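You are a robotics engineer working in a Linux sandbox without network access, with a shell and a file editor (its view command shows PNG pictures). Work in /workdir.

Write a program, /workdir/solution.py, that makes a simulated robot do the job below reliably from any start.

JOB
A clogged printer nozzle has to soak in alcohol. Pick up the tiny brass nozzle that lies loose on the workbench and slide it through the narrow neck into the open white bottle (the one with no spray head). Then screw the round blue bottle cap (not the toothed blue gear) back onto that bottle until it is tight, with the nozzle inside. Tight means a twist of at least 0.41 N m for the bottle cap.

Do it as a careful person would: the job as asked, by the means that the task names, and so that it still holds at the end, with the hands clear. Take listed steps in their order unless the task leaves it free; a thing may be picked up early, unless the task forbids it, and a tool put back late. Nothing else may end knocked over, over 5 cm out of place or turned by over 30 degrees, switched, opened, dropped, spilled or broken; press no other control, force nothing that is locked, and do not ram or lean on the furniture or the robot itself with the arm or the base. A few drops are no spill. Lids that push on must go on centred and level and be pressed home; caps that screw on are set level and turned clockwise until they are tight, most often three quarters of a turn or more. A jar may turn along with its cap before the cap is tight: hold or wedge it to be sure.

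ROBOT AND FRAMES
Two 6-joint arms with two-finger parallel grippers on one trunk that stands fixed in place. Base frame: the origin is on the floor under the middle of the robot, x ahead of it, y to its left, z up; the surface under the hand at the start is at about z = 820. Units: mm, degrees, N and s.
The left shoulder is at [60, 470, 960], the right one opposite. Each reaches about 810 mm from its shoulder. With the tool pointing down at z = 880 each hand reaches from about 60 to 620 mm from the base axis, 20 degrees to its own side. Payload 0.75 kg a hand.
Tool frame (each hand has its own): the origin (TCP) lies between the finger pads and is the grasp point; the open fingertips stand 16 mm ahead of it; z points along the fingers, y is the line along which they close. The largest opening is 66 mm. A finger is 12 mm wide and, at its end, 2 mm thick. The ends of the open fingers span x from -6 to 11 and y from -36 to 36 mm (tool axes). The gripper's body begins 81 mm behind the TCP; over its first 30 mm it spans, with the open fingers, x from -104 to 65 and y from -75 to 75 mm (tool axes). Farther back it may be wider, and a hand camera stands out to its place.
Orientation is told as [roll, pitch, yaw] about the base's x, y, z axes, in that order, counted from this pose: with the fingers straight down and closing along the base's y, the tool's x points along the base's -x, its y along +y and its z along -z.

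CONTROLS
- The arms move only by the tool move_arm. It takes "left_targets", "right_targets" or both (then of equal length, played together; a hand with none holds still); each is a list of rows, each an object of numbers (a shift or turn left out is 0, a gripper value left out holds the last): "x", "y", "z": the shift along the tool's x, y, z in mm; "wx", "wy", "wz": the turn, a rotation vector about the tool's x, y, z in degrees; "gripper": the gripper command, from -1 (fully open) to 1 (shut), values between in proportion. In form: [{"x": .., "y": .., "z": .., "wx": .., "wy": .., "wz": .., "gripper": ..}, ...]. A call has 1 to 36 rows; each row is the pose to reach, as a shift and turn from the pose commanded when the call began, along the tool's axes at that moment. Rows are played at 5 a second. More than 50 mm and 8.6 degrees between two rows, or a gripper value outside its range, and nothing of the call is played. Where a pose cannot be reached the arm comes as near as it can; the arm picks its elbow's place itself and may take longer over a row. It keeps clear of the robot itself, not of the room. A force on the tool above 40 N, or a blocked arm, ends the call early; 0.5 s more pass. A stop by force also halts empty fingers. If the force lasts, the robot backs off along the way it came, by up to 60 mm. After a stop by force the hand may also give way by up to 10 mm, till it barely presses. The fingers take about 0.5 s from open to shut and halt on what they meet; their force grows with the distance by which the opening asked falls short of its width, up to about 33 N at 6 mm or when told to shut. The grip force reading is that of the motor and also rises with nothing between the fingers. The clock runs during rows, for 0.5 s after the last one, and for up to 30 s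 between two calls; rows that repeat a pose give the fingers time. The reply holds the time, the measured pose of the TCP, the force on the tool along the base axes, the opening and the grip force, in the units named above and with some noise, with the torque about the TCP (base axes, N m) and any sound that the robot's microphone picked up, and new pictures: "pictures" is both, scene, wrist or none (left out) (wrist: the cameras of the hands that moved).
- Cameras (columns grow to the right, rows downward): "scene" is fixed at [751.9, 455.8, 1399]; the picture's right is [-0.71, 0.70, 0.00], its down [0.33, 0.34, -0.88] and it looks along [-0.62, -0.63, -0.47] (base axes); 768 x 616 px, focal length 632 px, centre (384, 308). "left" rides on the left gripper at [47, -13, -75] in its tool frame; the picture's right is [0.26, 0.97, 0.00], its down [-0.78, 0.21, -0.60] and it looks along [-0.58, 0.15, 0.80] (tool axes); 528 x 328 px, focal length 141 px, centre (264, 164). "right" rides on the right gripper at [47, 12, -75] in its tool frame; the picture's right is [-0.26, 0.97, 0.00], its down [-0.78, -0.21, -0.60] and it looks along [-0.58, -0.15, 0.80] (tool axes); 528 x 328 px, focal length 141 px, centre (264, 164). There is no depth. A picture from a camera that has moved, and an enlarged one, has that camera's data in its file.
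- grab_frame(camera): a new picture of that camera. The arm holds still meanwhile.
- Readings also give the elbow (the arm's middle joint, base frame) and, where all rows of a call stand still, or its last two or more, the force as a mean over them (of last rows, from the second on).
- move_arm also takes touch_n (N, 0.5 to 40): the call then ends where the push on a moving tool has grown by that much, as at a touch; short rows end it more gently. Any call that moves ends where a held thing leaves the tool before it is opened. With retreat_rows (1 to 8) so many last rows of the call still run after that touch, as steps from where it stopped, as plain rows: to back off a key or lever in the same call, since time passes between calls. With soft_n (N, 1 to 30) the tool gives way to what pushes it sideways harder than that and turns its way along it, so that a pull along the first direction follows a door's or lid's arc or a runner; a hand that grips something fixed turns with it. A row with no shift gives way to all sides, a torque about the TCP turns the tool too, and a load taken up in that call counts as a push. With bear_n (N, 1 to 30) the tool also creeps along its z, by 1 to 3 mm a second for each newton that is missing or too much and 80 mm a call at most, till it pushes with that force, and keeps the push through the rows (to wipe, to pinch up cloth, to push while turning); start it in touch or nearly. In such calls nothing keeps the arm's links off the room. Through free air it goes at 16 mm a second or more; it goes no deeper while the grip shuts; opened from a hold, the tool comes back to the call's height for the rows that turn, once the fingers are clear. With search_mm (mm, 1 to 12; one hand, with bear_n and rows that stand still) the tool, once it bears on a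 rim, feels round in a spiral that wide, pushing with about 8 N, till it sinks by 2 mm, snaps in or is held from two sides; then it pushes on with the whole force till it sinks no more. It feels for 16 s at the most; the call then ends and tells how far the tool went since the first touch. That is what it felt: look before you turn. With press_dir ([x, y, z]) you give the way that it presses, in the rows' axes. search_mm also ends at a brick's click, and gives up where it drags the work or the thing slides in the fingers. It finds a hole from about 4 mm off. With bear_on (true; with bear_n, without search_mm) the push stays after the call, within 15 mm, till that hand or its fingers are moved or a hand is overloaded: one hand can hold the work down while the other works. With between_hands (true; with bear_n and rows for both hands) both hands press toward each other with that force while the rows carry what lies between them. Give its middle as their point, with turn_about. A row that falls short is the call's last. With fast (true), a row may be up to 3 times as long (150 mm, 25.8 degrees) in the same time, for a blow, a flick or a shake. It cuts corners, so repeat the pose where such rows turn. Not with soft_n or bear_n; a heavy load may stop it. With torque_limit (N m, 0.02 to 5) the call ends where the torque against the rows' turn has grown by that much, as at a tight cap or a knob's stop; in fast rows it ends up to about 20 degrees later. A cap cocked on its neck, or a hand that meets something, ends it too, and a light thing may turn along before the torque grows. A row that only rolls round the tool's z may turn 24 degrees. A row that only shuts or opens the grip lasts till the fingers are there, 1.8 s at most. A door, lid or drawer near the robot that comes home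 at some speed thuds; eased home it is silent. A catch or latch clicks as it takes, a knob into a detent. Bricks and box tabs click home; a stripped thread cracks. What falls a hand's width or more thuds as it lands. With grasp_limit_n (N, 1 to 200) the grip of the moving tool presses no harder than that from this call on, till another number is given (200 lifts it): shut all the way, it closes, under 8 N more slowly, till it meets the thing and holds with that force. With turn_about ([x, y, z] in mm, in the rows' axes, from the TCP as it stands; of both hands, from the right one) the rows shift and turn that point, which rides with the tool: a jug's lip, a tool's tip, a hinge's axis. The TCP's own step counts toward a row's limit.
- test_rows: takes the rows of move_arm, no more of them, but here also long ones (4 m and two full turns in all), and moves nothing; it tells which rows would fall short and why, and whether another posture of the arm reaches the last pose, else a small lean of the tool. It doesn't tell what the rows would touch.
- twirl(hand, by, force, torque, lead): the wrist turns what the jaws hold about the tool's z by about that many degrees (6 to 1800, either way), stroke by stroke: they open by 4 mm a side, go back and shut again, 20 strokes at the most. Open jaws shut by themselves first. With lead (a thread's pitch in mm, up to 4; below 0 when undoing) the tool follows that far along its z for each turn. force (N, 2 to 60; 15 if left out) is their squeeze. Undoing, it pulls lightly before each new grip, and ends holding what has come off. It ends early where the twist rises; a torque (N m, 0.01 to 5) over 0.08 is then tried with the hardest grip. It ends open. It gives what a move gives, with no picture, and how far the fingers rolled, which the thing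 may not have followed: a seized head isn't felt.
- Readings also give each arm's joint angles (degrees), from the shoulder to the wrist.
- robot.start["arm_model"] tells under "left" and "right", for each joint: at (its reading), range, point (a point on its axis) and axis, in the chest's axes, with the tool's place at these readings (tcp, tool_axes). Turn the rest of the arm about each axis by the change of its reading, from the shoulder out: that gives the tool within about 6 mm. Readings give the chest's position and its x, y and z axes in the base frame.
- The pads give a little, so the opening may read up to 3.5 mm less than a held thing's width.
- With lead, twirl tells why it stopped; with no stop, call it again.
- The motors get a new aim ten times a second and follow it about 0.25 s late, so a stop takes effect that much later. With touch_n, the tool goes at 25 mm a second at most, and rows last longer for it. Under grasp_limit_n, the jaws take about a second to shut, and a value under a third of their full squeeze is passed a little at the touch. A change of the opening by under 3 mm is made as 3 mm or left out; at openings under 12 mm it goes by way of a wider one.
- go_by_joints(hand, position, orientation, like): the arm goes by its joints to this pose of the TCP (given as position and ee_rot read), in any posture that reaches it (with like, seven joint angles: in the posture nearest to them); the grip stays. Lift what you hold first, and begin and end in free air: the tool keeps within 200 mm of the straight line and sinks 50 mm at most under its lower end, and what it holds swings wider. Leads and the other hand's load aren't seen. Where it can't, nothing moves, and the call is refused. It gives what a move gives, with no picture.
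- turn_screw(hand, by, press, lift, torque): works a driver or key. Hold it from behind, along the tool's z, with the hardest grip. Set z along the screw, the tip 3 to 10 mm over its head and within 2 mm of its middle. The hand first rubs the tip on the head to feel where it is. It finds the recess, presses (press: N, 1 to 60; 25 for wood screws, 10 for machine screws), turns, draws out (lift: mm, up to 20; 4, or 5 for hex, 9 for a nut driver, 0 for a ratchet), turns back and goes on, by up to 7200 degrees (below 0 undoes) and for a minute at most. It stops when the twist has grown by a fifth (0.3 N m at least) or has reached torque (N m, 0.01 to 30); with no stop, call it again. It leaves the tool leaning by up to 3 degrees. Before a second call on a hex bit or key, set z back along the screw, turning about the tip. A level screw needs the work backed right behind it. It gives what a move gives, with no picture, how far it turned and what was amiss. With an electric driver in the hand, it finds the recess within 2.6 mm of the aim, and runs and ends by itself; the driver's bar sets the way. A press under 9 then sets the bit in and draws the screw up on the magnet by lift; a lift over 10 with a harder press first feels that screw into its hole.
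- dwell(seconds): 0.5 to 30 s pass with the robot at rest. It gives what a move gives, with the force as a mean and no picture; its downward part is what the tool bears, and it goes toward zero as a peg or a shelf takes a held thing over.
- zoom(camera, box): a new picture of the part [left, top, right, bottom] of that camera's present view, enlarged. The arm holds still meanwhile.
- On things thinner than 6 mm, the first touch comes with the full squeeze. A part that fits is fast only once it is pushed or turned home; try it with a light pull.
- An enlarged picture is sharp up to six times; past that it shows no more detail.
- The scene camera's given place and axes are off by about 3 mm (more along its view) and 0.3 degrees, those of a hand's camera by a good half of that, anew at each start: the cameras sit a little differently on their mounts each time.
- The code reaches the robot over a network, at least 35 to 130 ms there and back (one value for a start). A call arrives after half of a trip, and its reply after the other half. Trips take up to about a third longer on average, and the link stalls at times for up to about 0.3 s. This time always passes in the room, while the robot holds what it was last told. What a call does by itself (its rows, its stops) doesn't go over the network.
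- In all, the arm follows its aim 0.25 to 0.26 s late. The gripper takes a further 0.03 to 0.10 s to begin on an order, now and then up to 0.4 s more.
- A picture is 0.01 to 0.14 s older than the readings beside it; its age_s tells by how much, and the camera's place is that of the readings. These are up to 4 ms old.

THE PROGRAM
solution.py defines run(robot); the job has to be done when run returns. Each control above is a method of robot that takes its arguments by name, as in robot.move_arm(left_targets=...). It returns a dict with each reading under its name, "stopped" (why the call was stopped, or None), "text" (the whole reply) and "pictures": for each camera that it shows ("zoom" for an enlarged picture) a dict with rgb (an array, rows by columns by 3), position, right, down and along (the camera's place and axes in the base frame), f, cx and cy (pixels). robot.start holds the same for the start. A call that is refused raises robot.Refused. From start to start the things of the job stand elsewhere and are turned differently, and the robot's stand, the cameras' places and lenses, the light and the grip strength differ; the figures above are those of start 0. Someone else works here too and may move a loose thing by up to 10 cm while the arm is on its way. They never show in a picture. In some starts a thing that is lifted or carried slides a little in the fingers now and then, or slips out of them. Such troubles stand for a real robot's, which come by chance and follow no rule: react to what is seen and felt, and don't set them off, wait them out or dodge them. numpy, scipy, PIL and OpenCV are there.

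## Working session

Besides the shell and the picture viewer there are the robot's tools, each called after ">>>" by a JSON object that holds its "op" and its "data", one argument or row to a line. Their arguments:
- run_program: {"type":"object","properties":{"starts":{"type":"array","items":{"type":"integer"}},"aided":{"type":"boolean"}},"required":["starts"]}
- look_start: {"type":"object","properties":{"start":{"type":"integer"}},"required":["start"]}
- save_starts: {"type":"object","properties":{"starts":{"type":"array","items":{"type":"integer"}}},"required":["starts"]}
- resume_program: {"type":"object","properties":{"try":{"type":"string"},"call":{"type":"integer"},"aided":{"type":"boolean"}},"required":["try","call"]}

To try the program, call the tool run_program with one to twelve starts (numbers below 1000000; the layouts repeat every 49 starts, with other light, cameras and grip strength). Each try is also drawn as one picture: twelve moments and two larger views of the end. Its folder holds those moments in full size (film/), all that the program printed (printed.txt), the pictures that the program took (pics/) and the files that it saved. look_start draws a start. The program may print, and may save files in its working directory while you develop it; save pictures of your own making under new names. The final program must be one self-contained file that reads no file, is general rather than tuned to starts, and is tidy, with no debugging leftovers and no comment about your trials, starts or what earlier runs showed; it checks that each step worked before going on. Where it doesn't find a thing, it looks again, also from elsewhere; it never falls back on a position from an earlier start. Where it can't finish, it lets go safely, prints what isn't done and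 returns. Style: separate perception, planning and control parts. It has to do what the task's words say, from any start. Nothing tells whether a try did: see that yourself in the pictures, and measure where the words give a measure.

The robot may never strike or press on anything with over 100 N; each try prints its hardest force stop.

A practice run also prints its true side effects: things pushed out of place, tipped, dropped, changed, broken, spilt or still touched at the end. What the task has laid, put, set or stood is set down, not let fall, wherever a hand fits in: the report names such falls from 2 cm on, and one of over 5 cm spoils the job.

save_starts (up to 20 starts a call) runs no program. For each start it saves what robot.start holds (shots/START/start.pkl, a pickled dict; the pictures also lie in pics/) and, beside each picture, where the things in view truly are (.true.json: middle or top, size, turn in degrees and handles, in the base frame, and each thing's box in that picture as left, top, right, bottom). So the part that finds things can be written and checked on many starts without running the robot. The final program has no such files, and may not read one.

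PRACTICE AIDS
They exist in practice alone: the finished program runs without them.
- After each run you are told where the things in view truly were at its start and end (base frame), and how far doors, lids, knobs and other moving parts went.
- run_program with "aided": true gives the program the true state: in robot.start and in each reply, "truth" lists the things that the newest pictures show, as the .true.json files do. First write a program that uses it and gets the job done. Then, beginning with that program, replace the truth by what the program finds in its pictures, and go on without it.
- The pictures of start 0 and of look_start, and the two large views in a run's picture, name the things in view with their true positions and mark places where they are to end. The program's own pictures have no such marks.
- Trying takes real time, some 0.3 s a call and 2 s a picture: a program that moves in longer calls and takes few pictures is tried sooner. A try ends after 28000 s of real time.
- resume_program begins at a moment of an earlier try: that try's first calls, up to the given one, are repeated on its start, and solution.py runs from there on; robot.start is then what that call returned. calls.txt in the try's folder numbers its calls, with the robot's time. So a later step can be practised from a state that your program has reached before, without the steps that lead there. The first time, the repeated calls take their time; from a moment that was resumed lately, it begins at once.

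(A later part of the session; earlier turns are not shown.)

View /workdir/dev/m1.png

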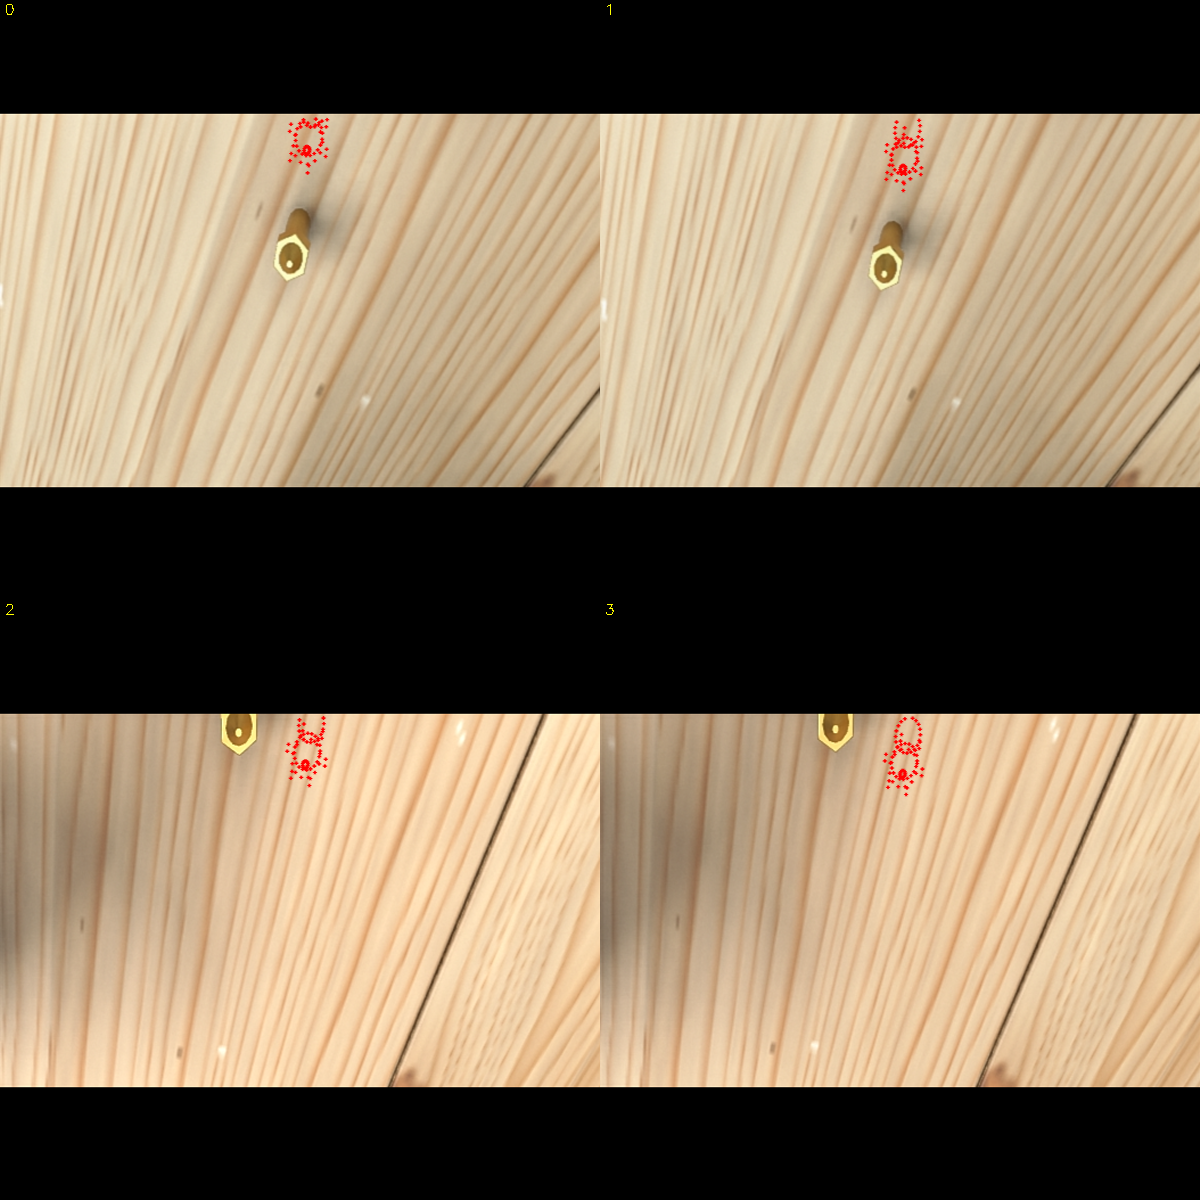

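```bash
cd /workdir/dev && wc -l src/*.py && cat src/0_head.py src/1_perception.py
```

```text
  136 src/0_head.py
  599 src/1_perception.py
  277 src/2_planning.py
  237 src/3_control.py
  577 src/4_job.py
 1826 total
"""Put the brass nozzle into the alcohol bottle and screw the blue cap on tight.

The file has four parts: perception (pictures to poses), planning (postures and places),
control (moving the soft arms precisely) and the job itself. Units are mm, degrees and N.
"""
from dataclasses import dataclass, replace
from itertools import islice, product

import cv2
import numpy as np
from scipy import ndimage
from scipy.optimize import least_squares
from scipy.spatial.transform import Rotation

UP = np.array([0.0, 0.0, 1.0])
BENCH_Z = 820.0
WORK_AREA = np.array([[190.0, -520.0], [760.0, 620.0]])

# Outlines of the things as (height, radius), from the foot up.
BOTTLE_PROFILE = np.array([(0, 30), (4, 33), (40, 33.3), (100, 33.3), (120, 33.1), (124, 32.7), (128, 31.4),
                           (132, 29.2), (135, 27.1), (155, 13.7), (158, 13), (178, 13)])
CAP_PROFILE = np.array([(0, 16), (15, 16), (16, 15)])
NOZZLE_PROFILE = np.array([(0, 3), (14.5, 3), (14.5, 4.6), (18, 4.6), (18, 3.2), (21, 0.6)])
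BOTTLE_HEIGHT, BOTTLE_RADIUS, NECK_RADIUS, MOUTH_RADIUS = 178.0, 33.3, 13.0, 11.6
RING_HEIGHT, RING_RADIUS = 161.0, 16.0
BAND_BOTTOM, BAND_TOP = 92.8, 107.3
CAP_HEIGHT, CAP_RADIUS = 16.0, 16.0
CAP_SEAT_DEPTH, CAP_TIGHT_DEPTH, THREAD_PITCH = 9.5, 12.0, 4.0
NOZZLE_MIDDLE = 11.0

# A finger's corners (tool axes, y counted outward from its pad): the tip first, then the root.
FINGER = np.array([(7, 0, 16), (-2.6, 0, 16), (7, 3.1, 16), (-2.6, 3.1, 16),
                   (18.6, 5.6, -40), (-22.7, 5.6, -40), (18.6, 26.5, -40), (-22.7, 26.5, -40)])
FULL_OPENING = 66.0


class StepFailed(Exception):
    """A step of the job did not work out."""


def unit(vectors):
    vectors = np.asarray(vectors, float)
    return vectors / np.maximum(np.linalg.norm(vectors, axis=-1, keepdims=True), 1e-9)


def length(vector):
    return float(np.linalg.norm(vector))


def level(vector):
    """The horizontal part of a vector."""
    return np.asarray(vector, float) * [1, 1, 0]


def turn(rotation_vector):
    return Rotation.from_rotvec(np.asarray(rotation_vector, float), degrees=True).as_matrix()


def turn_of(matrix):
    return Rotation.from_matrix(matrix).as_rotvec(degrees=True)


def azimuth_of(vector):
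    return float(np.degrees(np.arctan2(vector[1], vector[0])))


def angle_between(a, b):
    return float(np.degrees(np.arccos(np.clip(unit(a) @ unit(b), -1, 1))))


def swing(source, target):
    """The smallest turn that takes one direction into another."""
    return turn(unit(np.cross(source, target)) * angle_between(source, target))


def ramp(values, low, high):
    return np.clip((values - low) / (high - low), 0, 1)


@dataclass(frozen=True)
class Pose:
    """Where a round thing is: the middle of its foot, its axis, and how well that fitted."""
    foot: np.ndarray
    axis: np.ndarray
    quality: float = 0.0

    def at(self, height):
        return self.foot + height * self.axis

    @property
    def upright(self):
        return self.axis[2] > 0.7

    @property
    def frame(self):
        return swing(UP, self.axis)


@dataclass(frozen=True)
class Tool:
    """Where a hand is: its TCP, and its axes as the columns of a rotation."""
    position: np.ndarray
    rotation: np.ndarray

    @staticmethod
    def placing(local, point, rotation):
        """The pose that brings a point of the hand to a point in the room."""
        return Tool(point - rotation @ local, rotation)

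    def point(self, local):
        return self.position + np.asarray(local, float) @ self.rotation.T

    def local(self, points):
        return (np.asarray(points, float) - self.position) @ self.rotation

    def shifted(self, shift):
        return Tool(self.position + shift, self.rotation)

    def held(self, pose):
        """A thing's pose in the tool frame."""
        return Pose(self.local(pose.foot), pose.axis @ self.rotation, pose.quality)

    def holding(self, held):
        """The pose in the room of a thing whose pose in the tool frame is known."""
        return Pose(self.point(held.foot), self.rotation @ held.axis, held.quality)

    def step_to(self, other):
        """The shift and turn, along this pose's axes, that lead to another pose."""
        return self.local(other.position), turn_of(self.rotation.T @ other.rotation)


def finger_corners(opening, side):
    """The corners of one finger in the tool frame; side is its sign along y."""
    return (FINGER + [0, opening / 2, 0]) * [1, side, 1]


# ======================================================================================
# Perception
# ======================================================================================

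WOOD_TONE = np.array([0.36, 0.22, -0.2])
MAP_AREA, MAP_SPACING = np.array([[150.0, -400.0], [650.0, 400.0]]), 6.0
BLUE_EDGE, CAP_EDGE, WHITE_EDGE, MOUTH_EDGE, SHADE_EDGE, BRASS_EDGE, FINGER_EDGE = range(7)


def raw_tones(rgb):
    """Warmth log(R/B), yellowness log(G/B) and log brightness, damped in the dark."""
    red, green, blue = np.moveaxis(np.log(rgb + 8.0), -1, 0)
    return np.stack([red - blue, green - blue, (red + green + blue) / 3], axis=-1)


def blueness(tones):
    return ramp(tones[..., 0], -0.15, -0.45)


def brassiness(tones):
    warmth, yellow = tones[..., 0], tones[..., 1]
    return ramp(yellow, 0.45, 0.8) * ramp(warmth - yellow, -0.05, 0.05) * ramp(2 * yellow - warmth, 0.1, 0.3)


def woodiness(tones):
    warmth, yellow, shade = np.moveaxis(tones, -1, 0)
    return (warmth > 0.2) & (warmth < 0.95) & (yellow < 0.6) & (warmth - yellow > -0.05) & (shade > -1.1)


def grid_on_bench(area, spacing):
    x, y = np.meshgrid(*(np.arange(low, high, spacing) for low, high in area.T))
    return np.column_stack([x.ravel(), y.ravel(), np.full(x.size, BENCH_Z)])


def sample(image, pixels):
    """Bilinear samples of an image at a two-dimensional array of pixels."""
    pixels = np.clip(pixels, -10, 10000).astype(np.float32)
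    return cv2.remap(image, pixels[..., 0], pixels[..., 1], cv2.INTER_LINEAR, borderMode=cv2.BORDER_REPLICATE)


class Lens:
    """A pinhole camera: its place, its axes as rows (right, down, along) and its pixel grid."""

    def __init__(self, eye, axes, focal, centre, size):
        self.eye, self.axes, self.focal, self.centre, self.size = eye, axes, focal, centre, size

    def project(self, points):
        local = (np.asarray(points, float) - self.eye) @ self.axes.T
        return self.centre + self.focal * local[..., :2] / np.maximum(local[..., 2:], 1e-3)

    def scale(self, points):
        """Pixels per mm at these points."""
        return self.focal / np.maximum((np.asarray(points, float) - self.eye) @ self.axes[2], 1e-3)

    def ray(self, pixel):
        return unit(np.append((np.asarray(pixel, float) - self.centre) / self.focal, 1) @ self.axes)

    def on_level(self, pixel, z):
        """Where a pixel's ray meets a height; None if it does not go down to it."""
        ray = self.ray(pixel)
        return self.eye + ray * (z - self.eye[2]) / ray[2] if ray[2] < -0.05 else None

    def inside(self, pixels, margin=0):
        return np.all((pixels >= margin) & (pixels <= self.size - 1 - margin), axis=-1)

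    def cover(self, points):
        """The mask of pixels that the convex hull of some points covers."""
        pixels = np.clip(self.project(points), -8000, 8000)
        mask = np.zeros(self.size[::-1], np.uint8)
        cv2.fillConvexPoly(mask, cv2.convexHull((pixels * 16).astype(np.int32)), 1, shift=4)
        return mask > 0


class Picture(Lens):
    """A camera picture. Its tones are free of the camera's cast; hidden marks what is in the way."""

    def __init__(self, data, cast=None, lens=None):
        self.rgb = np.asarray(data["rgb"], np.float32)
        eye = lens.eye if lens else np.asarray(data["position"], float)
        axes = lens.axes if lens else unit([data["right"], data["down"], data["along"]])
        centre = np.array([data["cx"], data["cy"]], float) - 0.5
        super().__init__(eye, axes, float(data["f"]), centre, np.array(self.rgb.shape[1::-1]))
        self.cast = self.cast_on_bench() if cast is None else cast
        self.hidden = np.zeros(self.rgb.shape[:2], bool)

    def cast_on_bench(self):
        """The camera's colour cast and brightness, judged by how the wooden bench looks in it."""
        pixels = self.project(grid_on_bench(np.array([[330.0, -450.0], [600.0, 450.0]]), 5.0))
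        columns, rows = pixels[self.inside(pixels)].astype(int).T
        tones = raw_tones(self.rgb[rows, columns])
        wood = tones[(tones[:, 0] > 0.1) & (tones[:, 2] > 4.5)]
        return np.median(wood, axis=0) - WOOD_TONE if len(wood) > 100 else np.array([0, 0, 5.4])

    def blurred(self, sigma):
        return cv2.GaussianBlur(self.rgb, (0, 0), max(sigma, 0.5))

    def tones(self, rgb=None):
        return (raw_tones(self.blurred(0.7) if rgb is None else rgb) - self.cast).astype(np.float32)

    def shows(self, pixels, margin=0):
        columns, rows = np.moveaxis(np.clip(pixels, 0, self.size - 1).round().astype(int), -1, 0)
        return self.inside(pixels, margin) & ~self.hidden[rows, columns]

    def hide_fingers(self, tool, opening, margin):
        for side in (-1, 1):
            tip, root = np.split(finger_corners(opening, side), 2)
            back = root + (root - tip) * 0.3 + [0, side * 8, 0] * np.array([[0], [0], [1], [1]])
            self.hide(tool.point(np.vstack([tip, root, back])), margin * self.scale(tool.position))

    def hide(self, points, margin):
        free = (~self.cover(points)).astype(np.uint8)
        self.hidden |= cv2.distanceTransform(free, cv2.DIST_L2, 3) <= margin


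def rings(profile, count):
    """Evenly spaced points around each (height, radius) of a profile."""
    angles = np.linspace(0, 2 * np.pi, count, endpoint=False)
    return np.vstack([np.column_stack([radius * np.cos(angles), radius * np.sin(angles), np.full(count, height)])
                      for height, radius in profile])


def hull_of(pose, profile, margin=0.0):
    """Points on the surface of a body of revolution, grown by a margin."""
    heights = profile[:, 0] + margin * np.sign(profile[:, 0] - profile[:, 0].mean())
    return pose.foot + rings(zip(heights, profile[:, 1] + margin), 36) @ pose.frame.T


# ---- Edges that a round thing shows to an eye, in the thing's own frame ----

def edges_of(points, normals, kind, keep=True):
    """Rows of point, outward normal (across the line of sight) and kind of edge."""
    rows = np.column_stack([points, unit(normals), np.full(len(points), kind)])
    return rows[np.broadcast_to(keep, len(rows))]


def circle_edges(eye, height, radius, outward, kind, count, facing=-1.0, tube=0.0):
    """A circle's edges; outward is the (radial, axial) way from the colour named by kind."""
    angles = np.linspace(0, 2 * np.pi, count, endpoint=False)
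    radial = np.column_stack([np.cos(angles), np.sin(angles), np.zeros(count)])
    points = radial * radius + UP * height
    sight = unit(eye - points)
    normals = unit(np.cross(np.cross(UP, radial), sight))
    side = np.sum(normals * (outward[0] * radial + outward[1] * UP), axis=1)
    normals *= np.sign(side)[:, None]
    keep = (np.abs(side) > 0.1) & (np.sum(radial * sight, axis=1) > facing)
    return edges_of(points + tube * normals, normals, kind, keep)


def side_edges(eye, profile, spacing, kind):
    """The two side outlines of a body of revolution, evenly spaced as the eye sees them."""
    heights = np.linspace(profile[0, 0], profile[-1, 0], 1500)
    radii = np.interp(heights, *profile.T)
    slopes = ndimage.gaussian_filter1d(np.gradient(radii, heights), 8)
    cosines = (radii + slopes * (eye[2] - heights)) / max(length(eye[:2]), 1e-3)
    parts = []
    for sign in (-1, 1):
        angles = np.arctan2(eye[1], eye[0]) + sign * np.arccos(np.clip(cosines, -1, 1))
        radial = np.column_stack([np.cos(angles), np.sin(angles), np.zeros(len(angles))])
        points = radial * radii[:, None] + np.outer(heights, UP)
        run = np.cumsum(np.linalg.norm(np.diff(unit(points - eye), axis=0), axis=1)) * length(points[-1] - eye)
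        chosen = np.flatnonzero(np.diff(np.floor(run / spacing + 0.5), prepend=0))
        parts.append(edges_of(points[chosen], (radial - np.outer(slopes, UP))[chosen], kind, np.abs(cosines[chosen]) < 1))
    return np.vstack(parts)


def in_sight(points, eye, profile):
    """Which points a body of revolution does not hide from the eye."""
    probes = points[:, None] + np.geomspace(1.5, 200, 30)[:, None] * unit(eye - points)[:, None]
    radii = np.interp(probes[..., 2], *profile.T, left=0, right=0)
    return ~(np.hypot(probes[..., 0], probes[..., 1]) < radii - 0.3).any(axis=1)


def bottle_edges(eye):
    sides = side_edges(eye, BOTTLE_PROFILE, 2.5, WHITE_EDGE)
    on_band = np.abs(sides[:, 2] - (BAND_TOP + BAND_BOTTOM) / 2) < (BAND_TOP - BAND_BOTTOM) / 2 + 2
    parts = [circle_edges(eye, RING_HEIGHT, RING_RADIUS - 1, (1, 0), BLUE_EDGE, 90, tube=1.0),
             circle_edges(eye, BAND_TOP, BOTTLE_RADIUS, (0, 1), BLUE_EDGE, 48, facing=0.15),
             circle_edges(eye, BAND_BOTTOM, BOTTLE_RADIUS, (0, -1), BLUE_EDGE, 48, facing=0.15),
             sides[~on_band & (np.abs(sides[:, 2] - RING_HEIGHT) > 4)]]
    if eye[2] - BOTTLE_HEIGHT > 0.15 * length(eye[:2]):
        parts.append(circle_edges(eye, BOTTLE_HEIGHT, MOUTH_RADIUS, (1, 0), MOUTH_EDGE, 60))
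    edges = np.vstack(parts)
    return edges[in_sight(edges[:, :3], eye, BOTTLE_PROFILE)]


def cap_edges(eye):
    top = circle_edges(eye, CAP_HEIGHT - 1, CAP_RADIUS - 1, (1, 0), BLUE_EDGE, 72, tube=1.0)
    far = top[:, :2] @ eye[:2] < CAP_RADIUS ** 2
    return np.vstack([top[far], side_edges(eye, CAP_PROFILE[:2], 1.5, BLUE_EDGE),
                      circle_edges(eye, 0, CAP_RADIUS, (1, 0), BLUE_EDGE, 72, facing=0.03),
                      circle_edges(eye, CAP_HEIGHT - 1, CAP_RADIUS, (1, 0), SHADE_EDGE, 60, facing=0.15)])


def held_cap_edges(eye):
    """The cap's glossy side mirrors its surroundings, so away from the bench any edge may be its own."""
    edges = cap_edges(eye)
    edges[edges[:, 6] == BLUE_EDGE, 6] = CAP_EDGE
    return edges


def capped_bottle_edges(eye):
    seat = (BOTTLE_HEIGHT - (CAP_SEAT_DEPTH + CAP_TIGHT_DEPTH) / 2) * UP
    body, cap = bottle_edges(eye), held_cap_edges(eye - seat)
    body = body[(body[:, 2] < seat[2]) & in_sight(body[:, :3] - seat, eye - seat, CAP_PROFILE)]
    cap[:, :3] += seat
    return np.vstack([body, cap[in_sight(cap[:, :3], eye, BOTTLE_PROFILE)]])


# ---- Fitting a pose to the edges in a picture ----

def edge_likeness(kind, inner, outer):
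    """How well the tones on both sides of candidate edges suit a kind of edge, 0 to 1."""
    warmer, yellower, brighter = np.moveaxis(outer - inner, -1, 0)
    warmth, yellow, shade = np.moveaxis(inner, -1, 0)
    if kind == BLUE_EDGE:
        return ramp(warmer, 0.08, 0.35) * ramp(warmth, 0.25, 0.0)
< truncated lines 360-469 >
...ey=lambda pose: pose.quality, default=None)


def match_scores(picture, tones, model, pose, shifts, gap):
    """How well the model's edges show at each shift of a pose, 0 to 1."""
    points, normals, kinds = (part[::2] for part in placed_edges(picture.eye, model, pose))
    directions = across_picture(picture, points, normals)[0][:, None]
    pixels = picture.project(points[:, None] + shifts)
    shown = picture.shows(pixels)
    inner, outer = sample(tones, pixels - gap * directions), sample(tones, pixels + gap * directions)
    matches = likenesses(kinds, inner, outer) * shown
    groups = [kinds == WHITE_EDGE, kinds != WHITE_EDGE]
    shares = [matches[group].sum(axis=0) / np.maximum(shown[group].sum(axis=0), 0.4 * group.sum())
              for group in groups if group.any()]
    return np.prod(np.add(shares, 0.05), axis=0) ** (1 / len(shares)) - 0.05


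def peaks_of(places, scores, apart, least):
    """The best-scoring places that lie well apart, best first."""
    scores = scores.copy()
    while len(scores) and scores.max() > least:
        best = places[scores.argmax()]
        scores[np.linalg.norm(places - best, axis=1) < apart] = 0
        yield best


# ---- Fitting the nozzle to the outline of a brass patch ----

NOZZLE_PARTS = [rings(NOZZLE_PROFILE[first:first + 2], count) for first, count in ((0, 20), (2, 6), (4, 12))]


def brass_outline(picture, middle):
    """Points along the border of the brass patch at a place, each set on the sharpest edge near by."""
    scale, pixel = float(picture.scale(middle)), picture.project(middle)
    distances = np.linalg.norm(np.indices(picture.size).T - pixel, axis=-1) / scale
    brass = ((brassiness(picture.tones()) > 0.2) & (distances < 22)).astype(np.uint8)
    for operation, radius in ((cv2.MORPH_OPEN, 0.25), (cv2.MORPH_CLOSE, 0.8)):
        brass = cv2.morphologyEx(brass, operation, cv2.getStructuringElement(cv2.MORPH_ELLIPSE, [2 * int(radius * scale) + 1] * 2))
    blob = max(blobs(brass, 25 * scale ** 2), key=lambda blob: (distances[blob[:, 1], blob[:, 0]] < 7).sum(), default=None)
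    if blob is None or not picture.inside(blob, 1).all():
        return None
    patch = np.zeros(brass.shape, bool)
    patch[blob[:, 1], blob[:, 0]] = True
    smooth = cv2.GaussianBlur(ndimage.binary_fill_holes(patch).astype(np.float32), (0, 0), max(0.15 * scale, 0.6))
    border = max(cv2.findContours((smooth > 0.5).astype(np.uint8), cv2.RETR_EXTERNAL, cv2.CHAIN_APPROX_NONE)[0], key=len)
    border = border[::len(border) // 100 + 1, 0]
    outward = -unit(np.stack(np.gradient(smooth)[::-1], -1)[border[:, 1], border[:, 0]])
    found, weights = measure_edges(picture, border + 0.5 * outward, outward, np.full(len(border), BRASS_EDGE), 2.5)
    return border + outward * (0.5 + found * (weights > 0.3))[:, None]


def outside_by(pixels, corners):
    """How far each pixel lies outside the convex hull of some corners; below 0 inside."""
    hull = corners[cv2.convexHull(corners.astype(np.float32), returnPoints=False).ravel()]
    normals = unit((np.roll(hull, -1, axis=0) - hull)[:, ::-1] * [1, -1])
    return (pixels @ normals.T - np.sum(hull * normals, axis=1)).max(axis=1)


def fit_outline(picture, outline, guess, lean, depth):
    """The nozzle's pose for an outline. Lean (degrees) and depth tell how far the guess may be off."""
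    middle = guess.at(NOZZLE_MIDDLE)
    sight, tolerance = unit(middle - picture.eye), max(0.8, 0.15 * float(picture.scale(middle)))

    def placed(unknowns):
        frame = guess.frame @ turn([*unknowns[3:5], 0]) @ turn([0, 0, unknowns[5]])
        return middle + unknowns[:3] - NOZZLE_MIDDLE * frame[:, 2], frame

    def residuals(unknowns):
        foot, frame = placed(unknowns)
        parts = [picture.project(foot + part @ frame.T) for part in NOZZLE_PARTS]
        off_border = np.min([outside_by(outline, part) for part in parts], axis=0)
        sticking_out = np.maximum(outside_by(np.vstack(parts)[::3], outline) - tolerance, 0)
        misses = np.r_[off_border, sticking_out] / tolerance
        robust = misses / (1 + misses ** 2) ** 0.25 * np.sqrt(30 / len(outline))
        return np.r_[robust, unknowns[3:5] / lean, unknowns[:3] @ sight / depth, unknowns[5] / 300]

    best = min((least_squares(residuals, [0, 0, 0, 0, 0, spin], x_scale=[1, 1, 1, 5, 5, 15], max_nfev=25, ftol=1e-3)
                for spin in (0, 30)), key=lambda result: result.cost)
    foot, frame = placed(best.x)
    return Pose(foot, frame[:, 2], float(np.exp(-best.cost / 40)))


# ---- Finding the things ----

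def in_work_area(point):
    return point is not None and bool(np.all((point[:2] > WORK_AREA[0]) & (point[:2] < WORK_AREA[1])))


def blobs(mask, least_area):
    """The pixels (column, row) of each connected patch of a mask."""
    labels, _ = ndimage.label(mask, np.ones((3, 3)))
    for number, window in enumerate(ndimage.find_objects(labels), 1):
        rows, columns = np.nonzero(labels[window] == number)
        if len(rows) >= least_area:
            yield np.column_stack([columns + window[1].start, rows + window[0].start])


def bottle_guesses(picture, model):
    """Places on the bench that look like the bottle, likeliest first."""
    gap = max(1.5, 2.0 * float(picture.scale(np.array([420, 0, 950]))))
    tones = picture.tones(picture.blurred(0.5 * gap))
    shifts = grid_on_bench(np.array([[-30.0, -30.0], [30.0, 30.0]]), 3.0) * [1, 1, 0]
    middles = [foot for foot in grid_on_bench(WORK_AREA + 30, 60.0)
               if picture.inside(picture.project(foot + 140 * UP), -40)]
    feet = np.array([middle + shifts for middle in middles]).reshape(-1, 3)
    scores = np.ravel([match_scores(picture, tones, model, Pose(middle, UP), shifts, gap) for middle in middles])
    return [Pose(foot, UP) for foot in islice(peaks_of(feet, scores, 30, 0.2), 4)]


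def fit_bottle(picture, guess, within, model):
    """The bottle, if it shows within so many mm of where it is expected."""
    starts = [guess]
    if within > 4:
        sight = swing(UP, guess.at(RING_HEIGHT) - picture.eye)
        sideways, gap = np.linspace(-within, within, 21), max(1.5, within / 12 * float(picture.scale(guess.at(150))))
        shifts = np.stack(np.meshgrid(sideways, sideways, sideways[::4]), -1).reshape(-1, 3) @ sight.T
        scores = match_scores(picture, picture.tones(picture.blurred(0.5 * gap)), model, guess, shifts, gap)
        starts = [Pose(foot, guess.axis) for foot in islice(peaks_of(guess.foot + shifts, scores, 8, 0.12), 3)]
    best = best_fit(fit_pose(picture, model, start, RING_HEIGHT, 4.0) for start in starts)
    if best and 0.3 < best.quality < 0.85:
        leaning = [turn(lean) @ best.axis for lean in ((0, 0, 0), (3, 0, 0), (-3, 0, 0), (0, 3, 0), (0, -3, 0))]
        starts = [Pose(best.at(RING_HEIGHT) - RING_HEIGHT * axis, axis) for axis in leaning]
        best = best_fit(fit_pose(picture, model, start, RING_HEIGHT, 2.0) for start in starts)
    return best if best and best.quality > 0.5 else None


def cap_guesses(picture, bench_z=BENCH_Z):
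    """Blue patches on the bench of about the cap's size, likeliest first."""
    tones, found = picture.tones(), []
    for blob in blobs((blueness(tones) > 0.5) & (tones[..., 2] > -1.6) & ~picture.hidden, 6):
        middle = picture.on_level(blob.mean(axis=0), bench_z + 0.7 * CAP_HEIGHT)
        if not in_work_area(middle):
            continue
        guess = Pose(middle - 0.7 * CAP_HEIGHT * UP, UP)
        outline = picture.cover(hull_of(guess, CAP_PROFILE))
        common = outline[blob[:, 1], blob[:, 0]].sum()
        agreement = common / (outline.sum() + len(blob) - common)
        if agreement > 0.3 and common > 0.6 * len(blob):
            around = picture.cover(hull_of(guess, CAP_PROFILE, 14)) & ~picture.cover(hull_of(guess, CAP_PROFILE, 7))
            found.append(replace(guess, quality=agreement * (0.3 + woodiness(tones[around]).sum() / max(around.sum(), 1))))
    return sorted(found, key=lambda pose: -pose.quality)


def nozzle_rise(axis):
    """How high above the bench the nozzle's middle is, standing or lying."""
    return NOZZLE_MIDDLE if axis[2] > 0.7 else 3.7


def nozzle_guesses(picture, z):
    """The middles of small brass patches at about a height, likeliest first."""
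    tones, found = picture.tones(), []
    brass, wood = brassiness(tones) * ~picture.hidden, woodiness(tones)
    for blob in blobs(brass > 0.3, 3):
        pixel = blob.mean(axis=0)
        middle = picture.on_level(pixel, z)
        if not in_work_area(middle):
            continue
        scale = float(picture.scale(middle))
        area = len(blob) / scale ** 2 * (picture.ray(pixel) @ picture.axes[2])
        extent = 2 * np.linalg.norm(blob - pixel, axis=1).max() / scale
        if not (25 < area < 330 and extent < 38):
            continue
        angles = np.linspace(0, 2 * np.pi, 24, endpoint=False)
        around = pixel + (0.5 * extent + 8) * scale * np.column_stack([np.cos(angles), np.sin(angles)])
        columns, rows = np.clip(around, 0, picture.size - 1).astype(int).T
        likeness = (np.percentile(brass[blob[:, 1], blob[:, 0]], 75) * (0.3 + wood[rows, columns].mean())
                    * np.exp(-np.log(area / 125) ** 2))
        found.append((float(likeness), middle))
    return [middle for _, middle in sorted(found, key=lambda speck: -speck[0])]


def fit_cap(picture, guess, within):
    """The cap on the bench, if it shows within so many mm of where it is expected."""
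    tones = picture.tones()
    for start in cap_guesses(picture, guess.foot[2]):
        if length(start.foot - guess.foot) > within:
            continue
        fit = fit_pose(picture, cap_edges, replace(start, axis=guess.axis), CAP_HEIGHT / 2, 5.0, lean=3.0, height=8.0)
        top = picture.cover(hull_of(fit, np.array([(CAP_HEIGHT, CAP_RADIUS - 2.5)]))) & ~picture.hidden
        if fit.quality > 0.6 and top.any() and (blueness(tones[top]) > 0.3).mean() > 0.97:
            return fit
    return None


def fit_nozzle(picture, guess, within):
    """The nozzle, standing or lying, if it shows within so many mm of where it is expected."""
    expected = guess.at(NOZZLE_MIDDLE)
    bench_z = expected[2] - nozzle_rise(guess.axis)
    for middle in nozzle_guesses(picture, expected[2]):
        outline = brass_outline(picture, middle) if length(middle - expected) < within + 8 else None
        if outline is None:
            continue
        pixel = outline.mean(axis=0)
        long_way = np.linalg.svd(outline - pixel, full_matrices=False)[2][0]
        lying = picture.on_level(pixel, bench_z + 3.7)
        along = unit(picture.on_level(pixel + long_way, bench_z + 3.7) - lying)
        starts = [Pose(picture.on_level(pixel, bench_z + NOZZLE_MIDDLE) - NOZZLE_MIDDLE * UP, UP)]
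        starts += [Pose(lying - NOZZLE_MIDDLE * axis, axis) for axis in unit([0.07 * UP + along, 0.07 * UP - along])]
        fits = [fit_outline(picture, outline, start, 3.0 if start.upright else 5.0, 5.0) for start in starts]
        best = max(fits, key=lambda pose: pose.quality + 0.1 * (pose.axis @ guess.axis > 0.8))
        if best.quality > 0.25:
            return best
    return None


def fit_held_nozzle(picture, tool, held):
    """The nozzle's pose in the hand; it may have slid or swung about the line of the grip."""
    guess = tool.holding(held)
    outline = brass_outline(picture, guess.at(NOZZLE_MIDDLE))
    fit = None if outline is None else fit_outline(picture, outline, guess, 6.0, 1.0)
    return tool.held(fit) if fit and fit.quality > 0.25 else None


def fit_held_cap(picture, tool, held):
    """The cap's pose in the hand; it may have slid down or swung about the line of the grip."""
    def fit(angle, slide):
        middle, axis = tool.point(held.at(CAP_HEIGHT / 2)) - slide * UP, tool.rotation @ turn([0, angle, 0]) @ held.axis
        guess = Pose(middle - CAP_HEIGHT / 2 * axis, axis)
        return fit_pose(picture, held_cap_edges, guess, CAP_HEIGHT / 2, 3.0, lean=4.0, depth=3.0)

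    best = fit(0, 0)
    if best.quality < 0.7:
        others = best_fit(fit(angle, slide) for angle, slide in product((-40, -25, -12, 0, 12, 25, 40), (0, 3, 6)))
        best = others if others.quality > best.quality + 0.1 else best
    return tool.held(best) if best.quality > 0.45 else None


def cap_depth(picture, bottle):
    """How far down the neck the cap sits; None if it does not show there, level."""
    fits = [fit_pose(picture, held_cap_edges, Pose(bottle.at(BOTTLE_HEIGHT - depth), bottle.axis), CAP_HEIGHT / 2, 2.5,
                     lean=2.0, depth=2.0) for depth in (CAP_TIGHT_DEPTH, CAP_SEAT_DEPTH / 2, 0)]
    cap = best_fit(fits)
    if cap.quality < 0.5 or angle_between(cap.axis, bottle.axis) > 7:
        return None
    middle = cap.at(CAP_HEIGHT / 2)
    ways = np.column_stack([bottle.axis, unit(middle - picture.eye)])
    return BOTTLE_HEIGHT + CAP_HEIGHT / 2 - float(np.linalg.lstsq(ways, middle - bottle.foot, rcond=None)[0][0])


def cluttered_points(scene, hands, bottle):
    """The points of a grid where there is no bare bench. The hands' pictures fill in behind the bottle."""
    def wooden(picture):
        pixels = picture.project(points)
        wood = sample(woodiness(picture.tones()).astype(np.float32), pixels[None])[0] > 0.5
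        return (wood & picture.shows(pixels)).reshape(shape)

    points = grid_on_bench(MAP_AREA, MAP_SPACING)
    shape = len(np.unique(points[:, 1])), -1
    scene.hide(hull_of(bottle, BOTTLE_PROFILE, 6.0), 0)
    bare, unseen = wooden(scene), ~scene.shows(scene.project(points)).reshape(shape)
    bare |= unseen & np.any([wooden(picture) for picture in hands], axis=0)
    bare |= (np.linalg.norm(points - bottle.foot, axis=1) < BOTTLE_RADIUS + 10).reshape(shape)
    return points[ndimage.binary_opening(~bare, np.ones((2, 2))).ravel()]


def camera_offset(picture, tool, opening):
    """How far a hand's camera sits from its given place, judged by the outline of the fingertips."""
    points, tangents, inward = [], [], []
    for side in (-1, 1):
        corners = tool.point(finger_corners(opening, side))
        for first, second, shares in ((2, 6, (0.07, 0.4)), (0, 1, (0.2, 0.8)), (1, 5, (0.04, 0.25))):
            for share in np.linspace(*shares, 10):
                points.append(corners[first] + share * (corners[second] - corners[first]))
                tangents.append(corners[second] - corners[first])
                inward.append(0.85 * corners[:4].mean(axis=0) + 0.15 * corners[4:].mean(axis=0) - points[-1])
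    normals = unit(np.cross(tangents, points - picture.eye))
    normals *= -np.sign(np.sum(normals * inward, axis=1))[:, None]
    shift, kinds = np.zeros(3), np.full(len(points), FINGER_EDGE)
    for width in search_widths(4.0, float(picture.scale(tool.position))):
        change, in_place = align_edges(picture, points + shift, normals, kinds, width, normals, np.eye(3) / 5, shift)
        shift = shift + change
    return -shift if in_place.mean() > 0.6 and length(shift) < 8 else None
```

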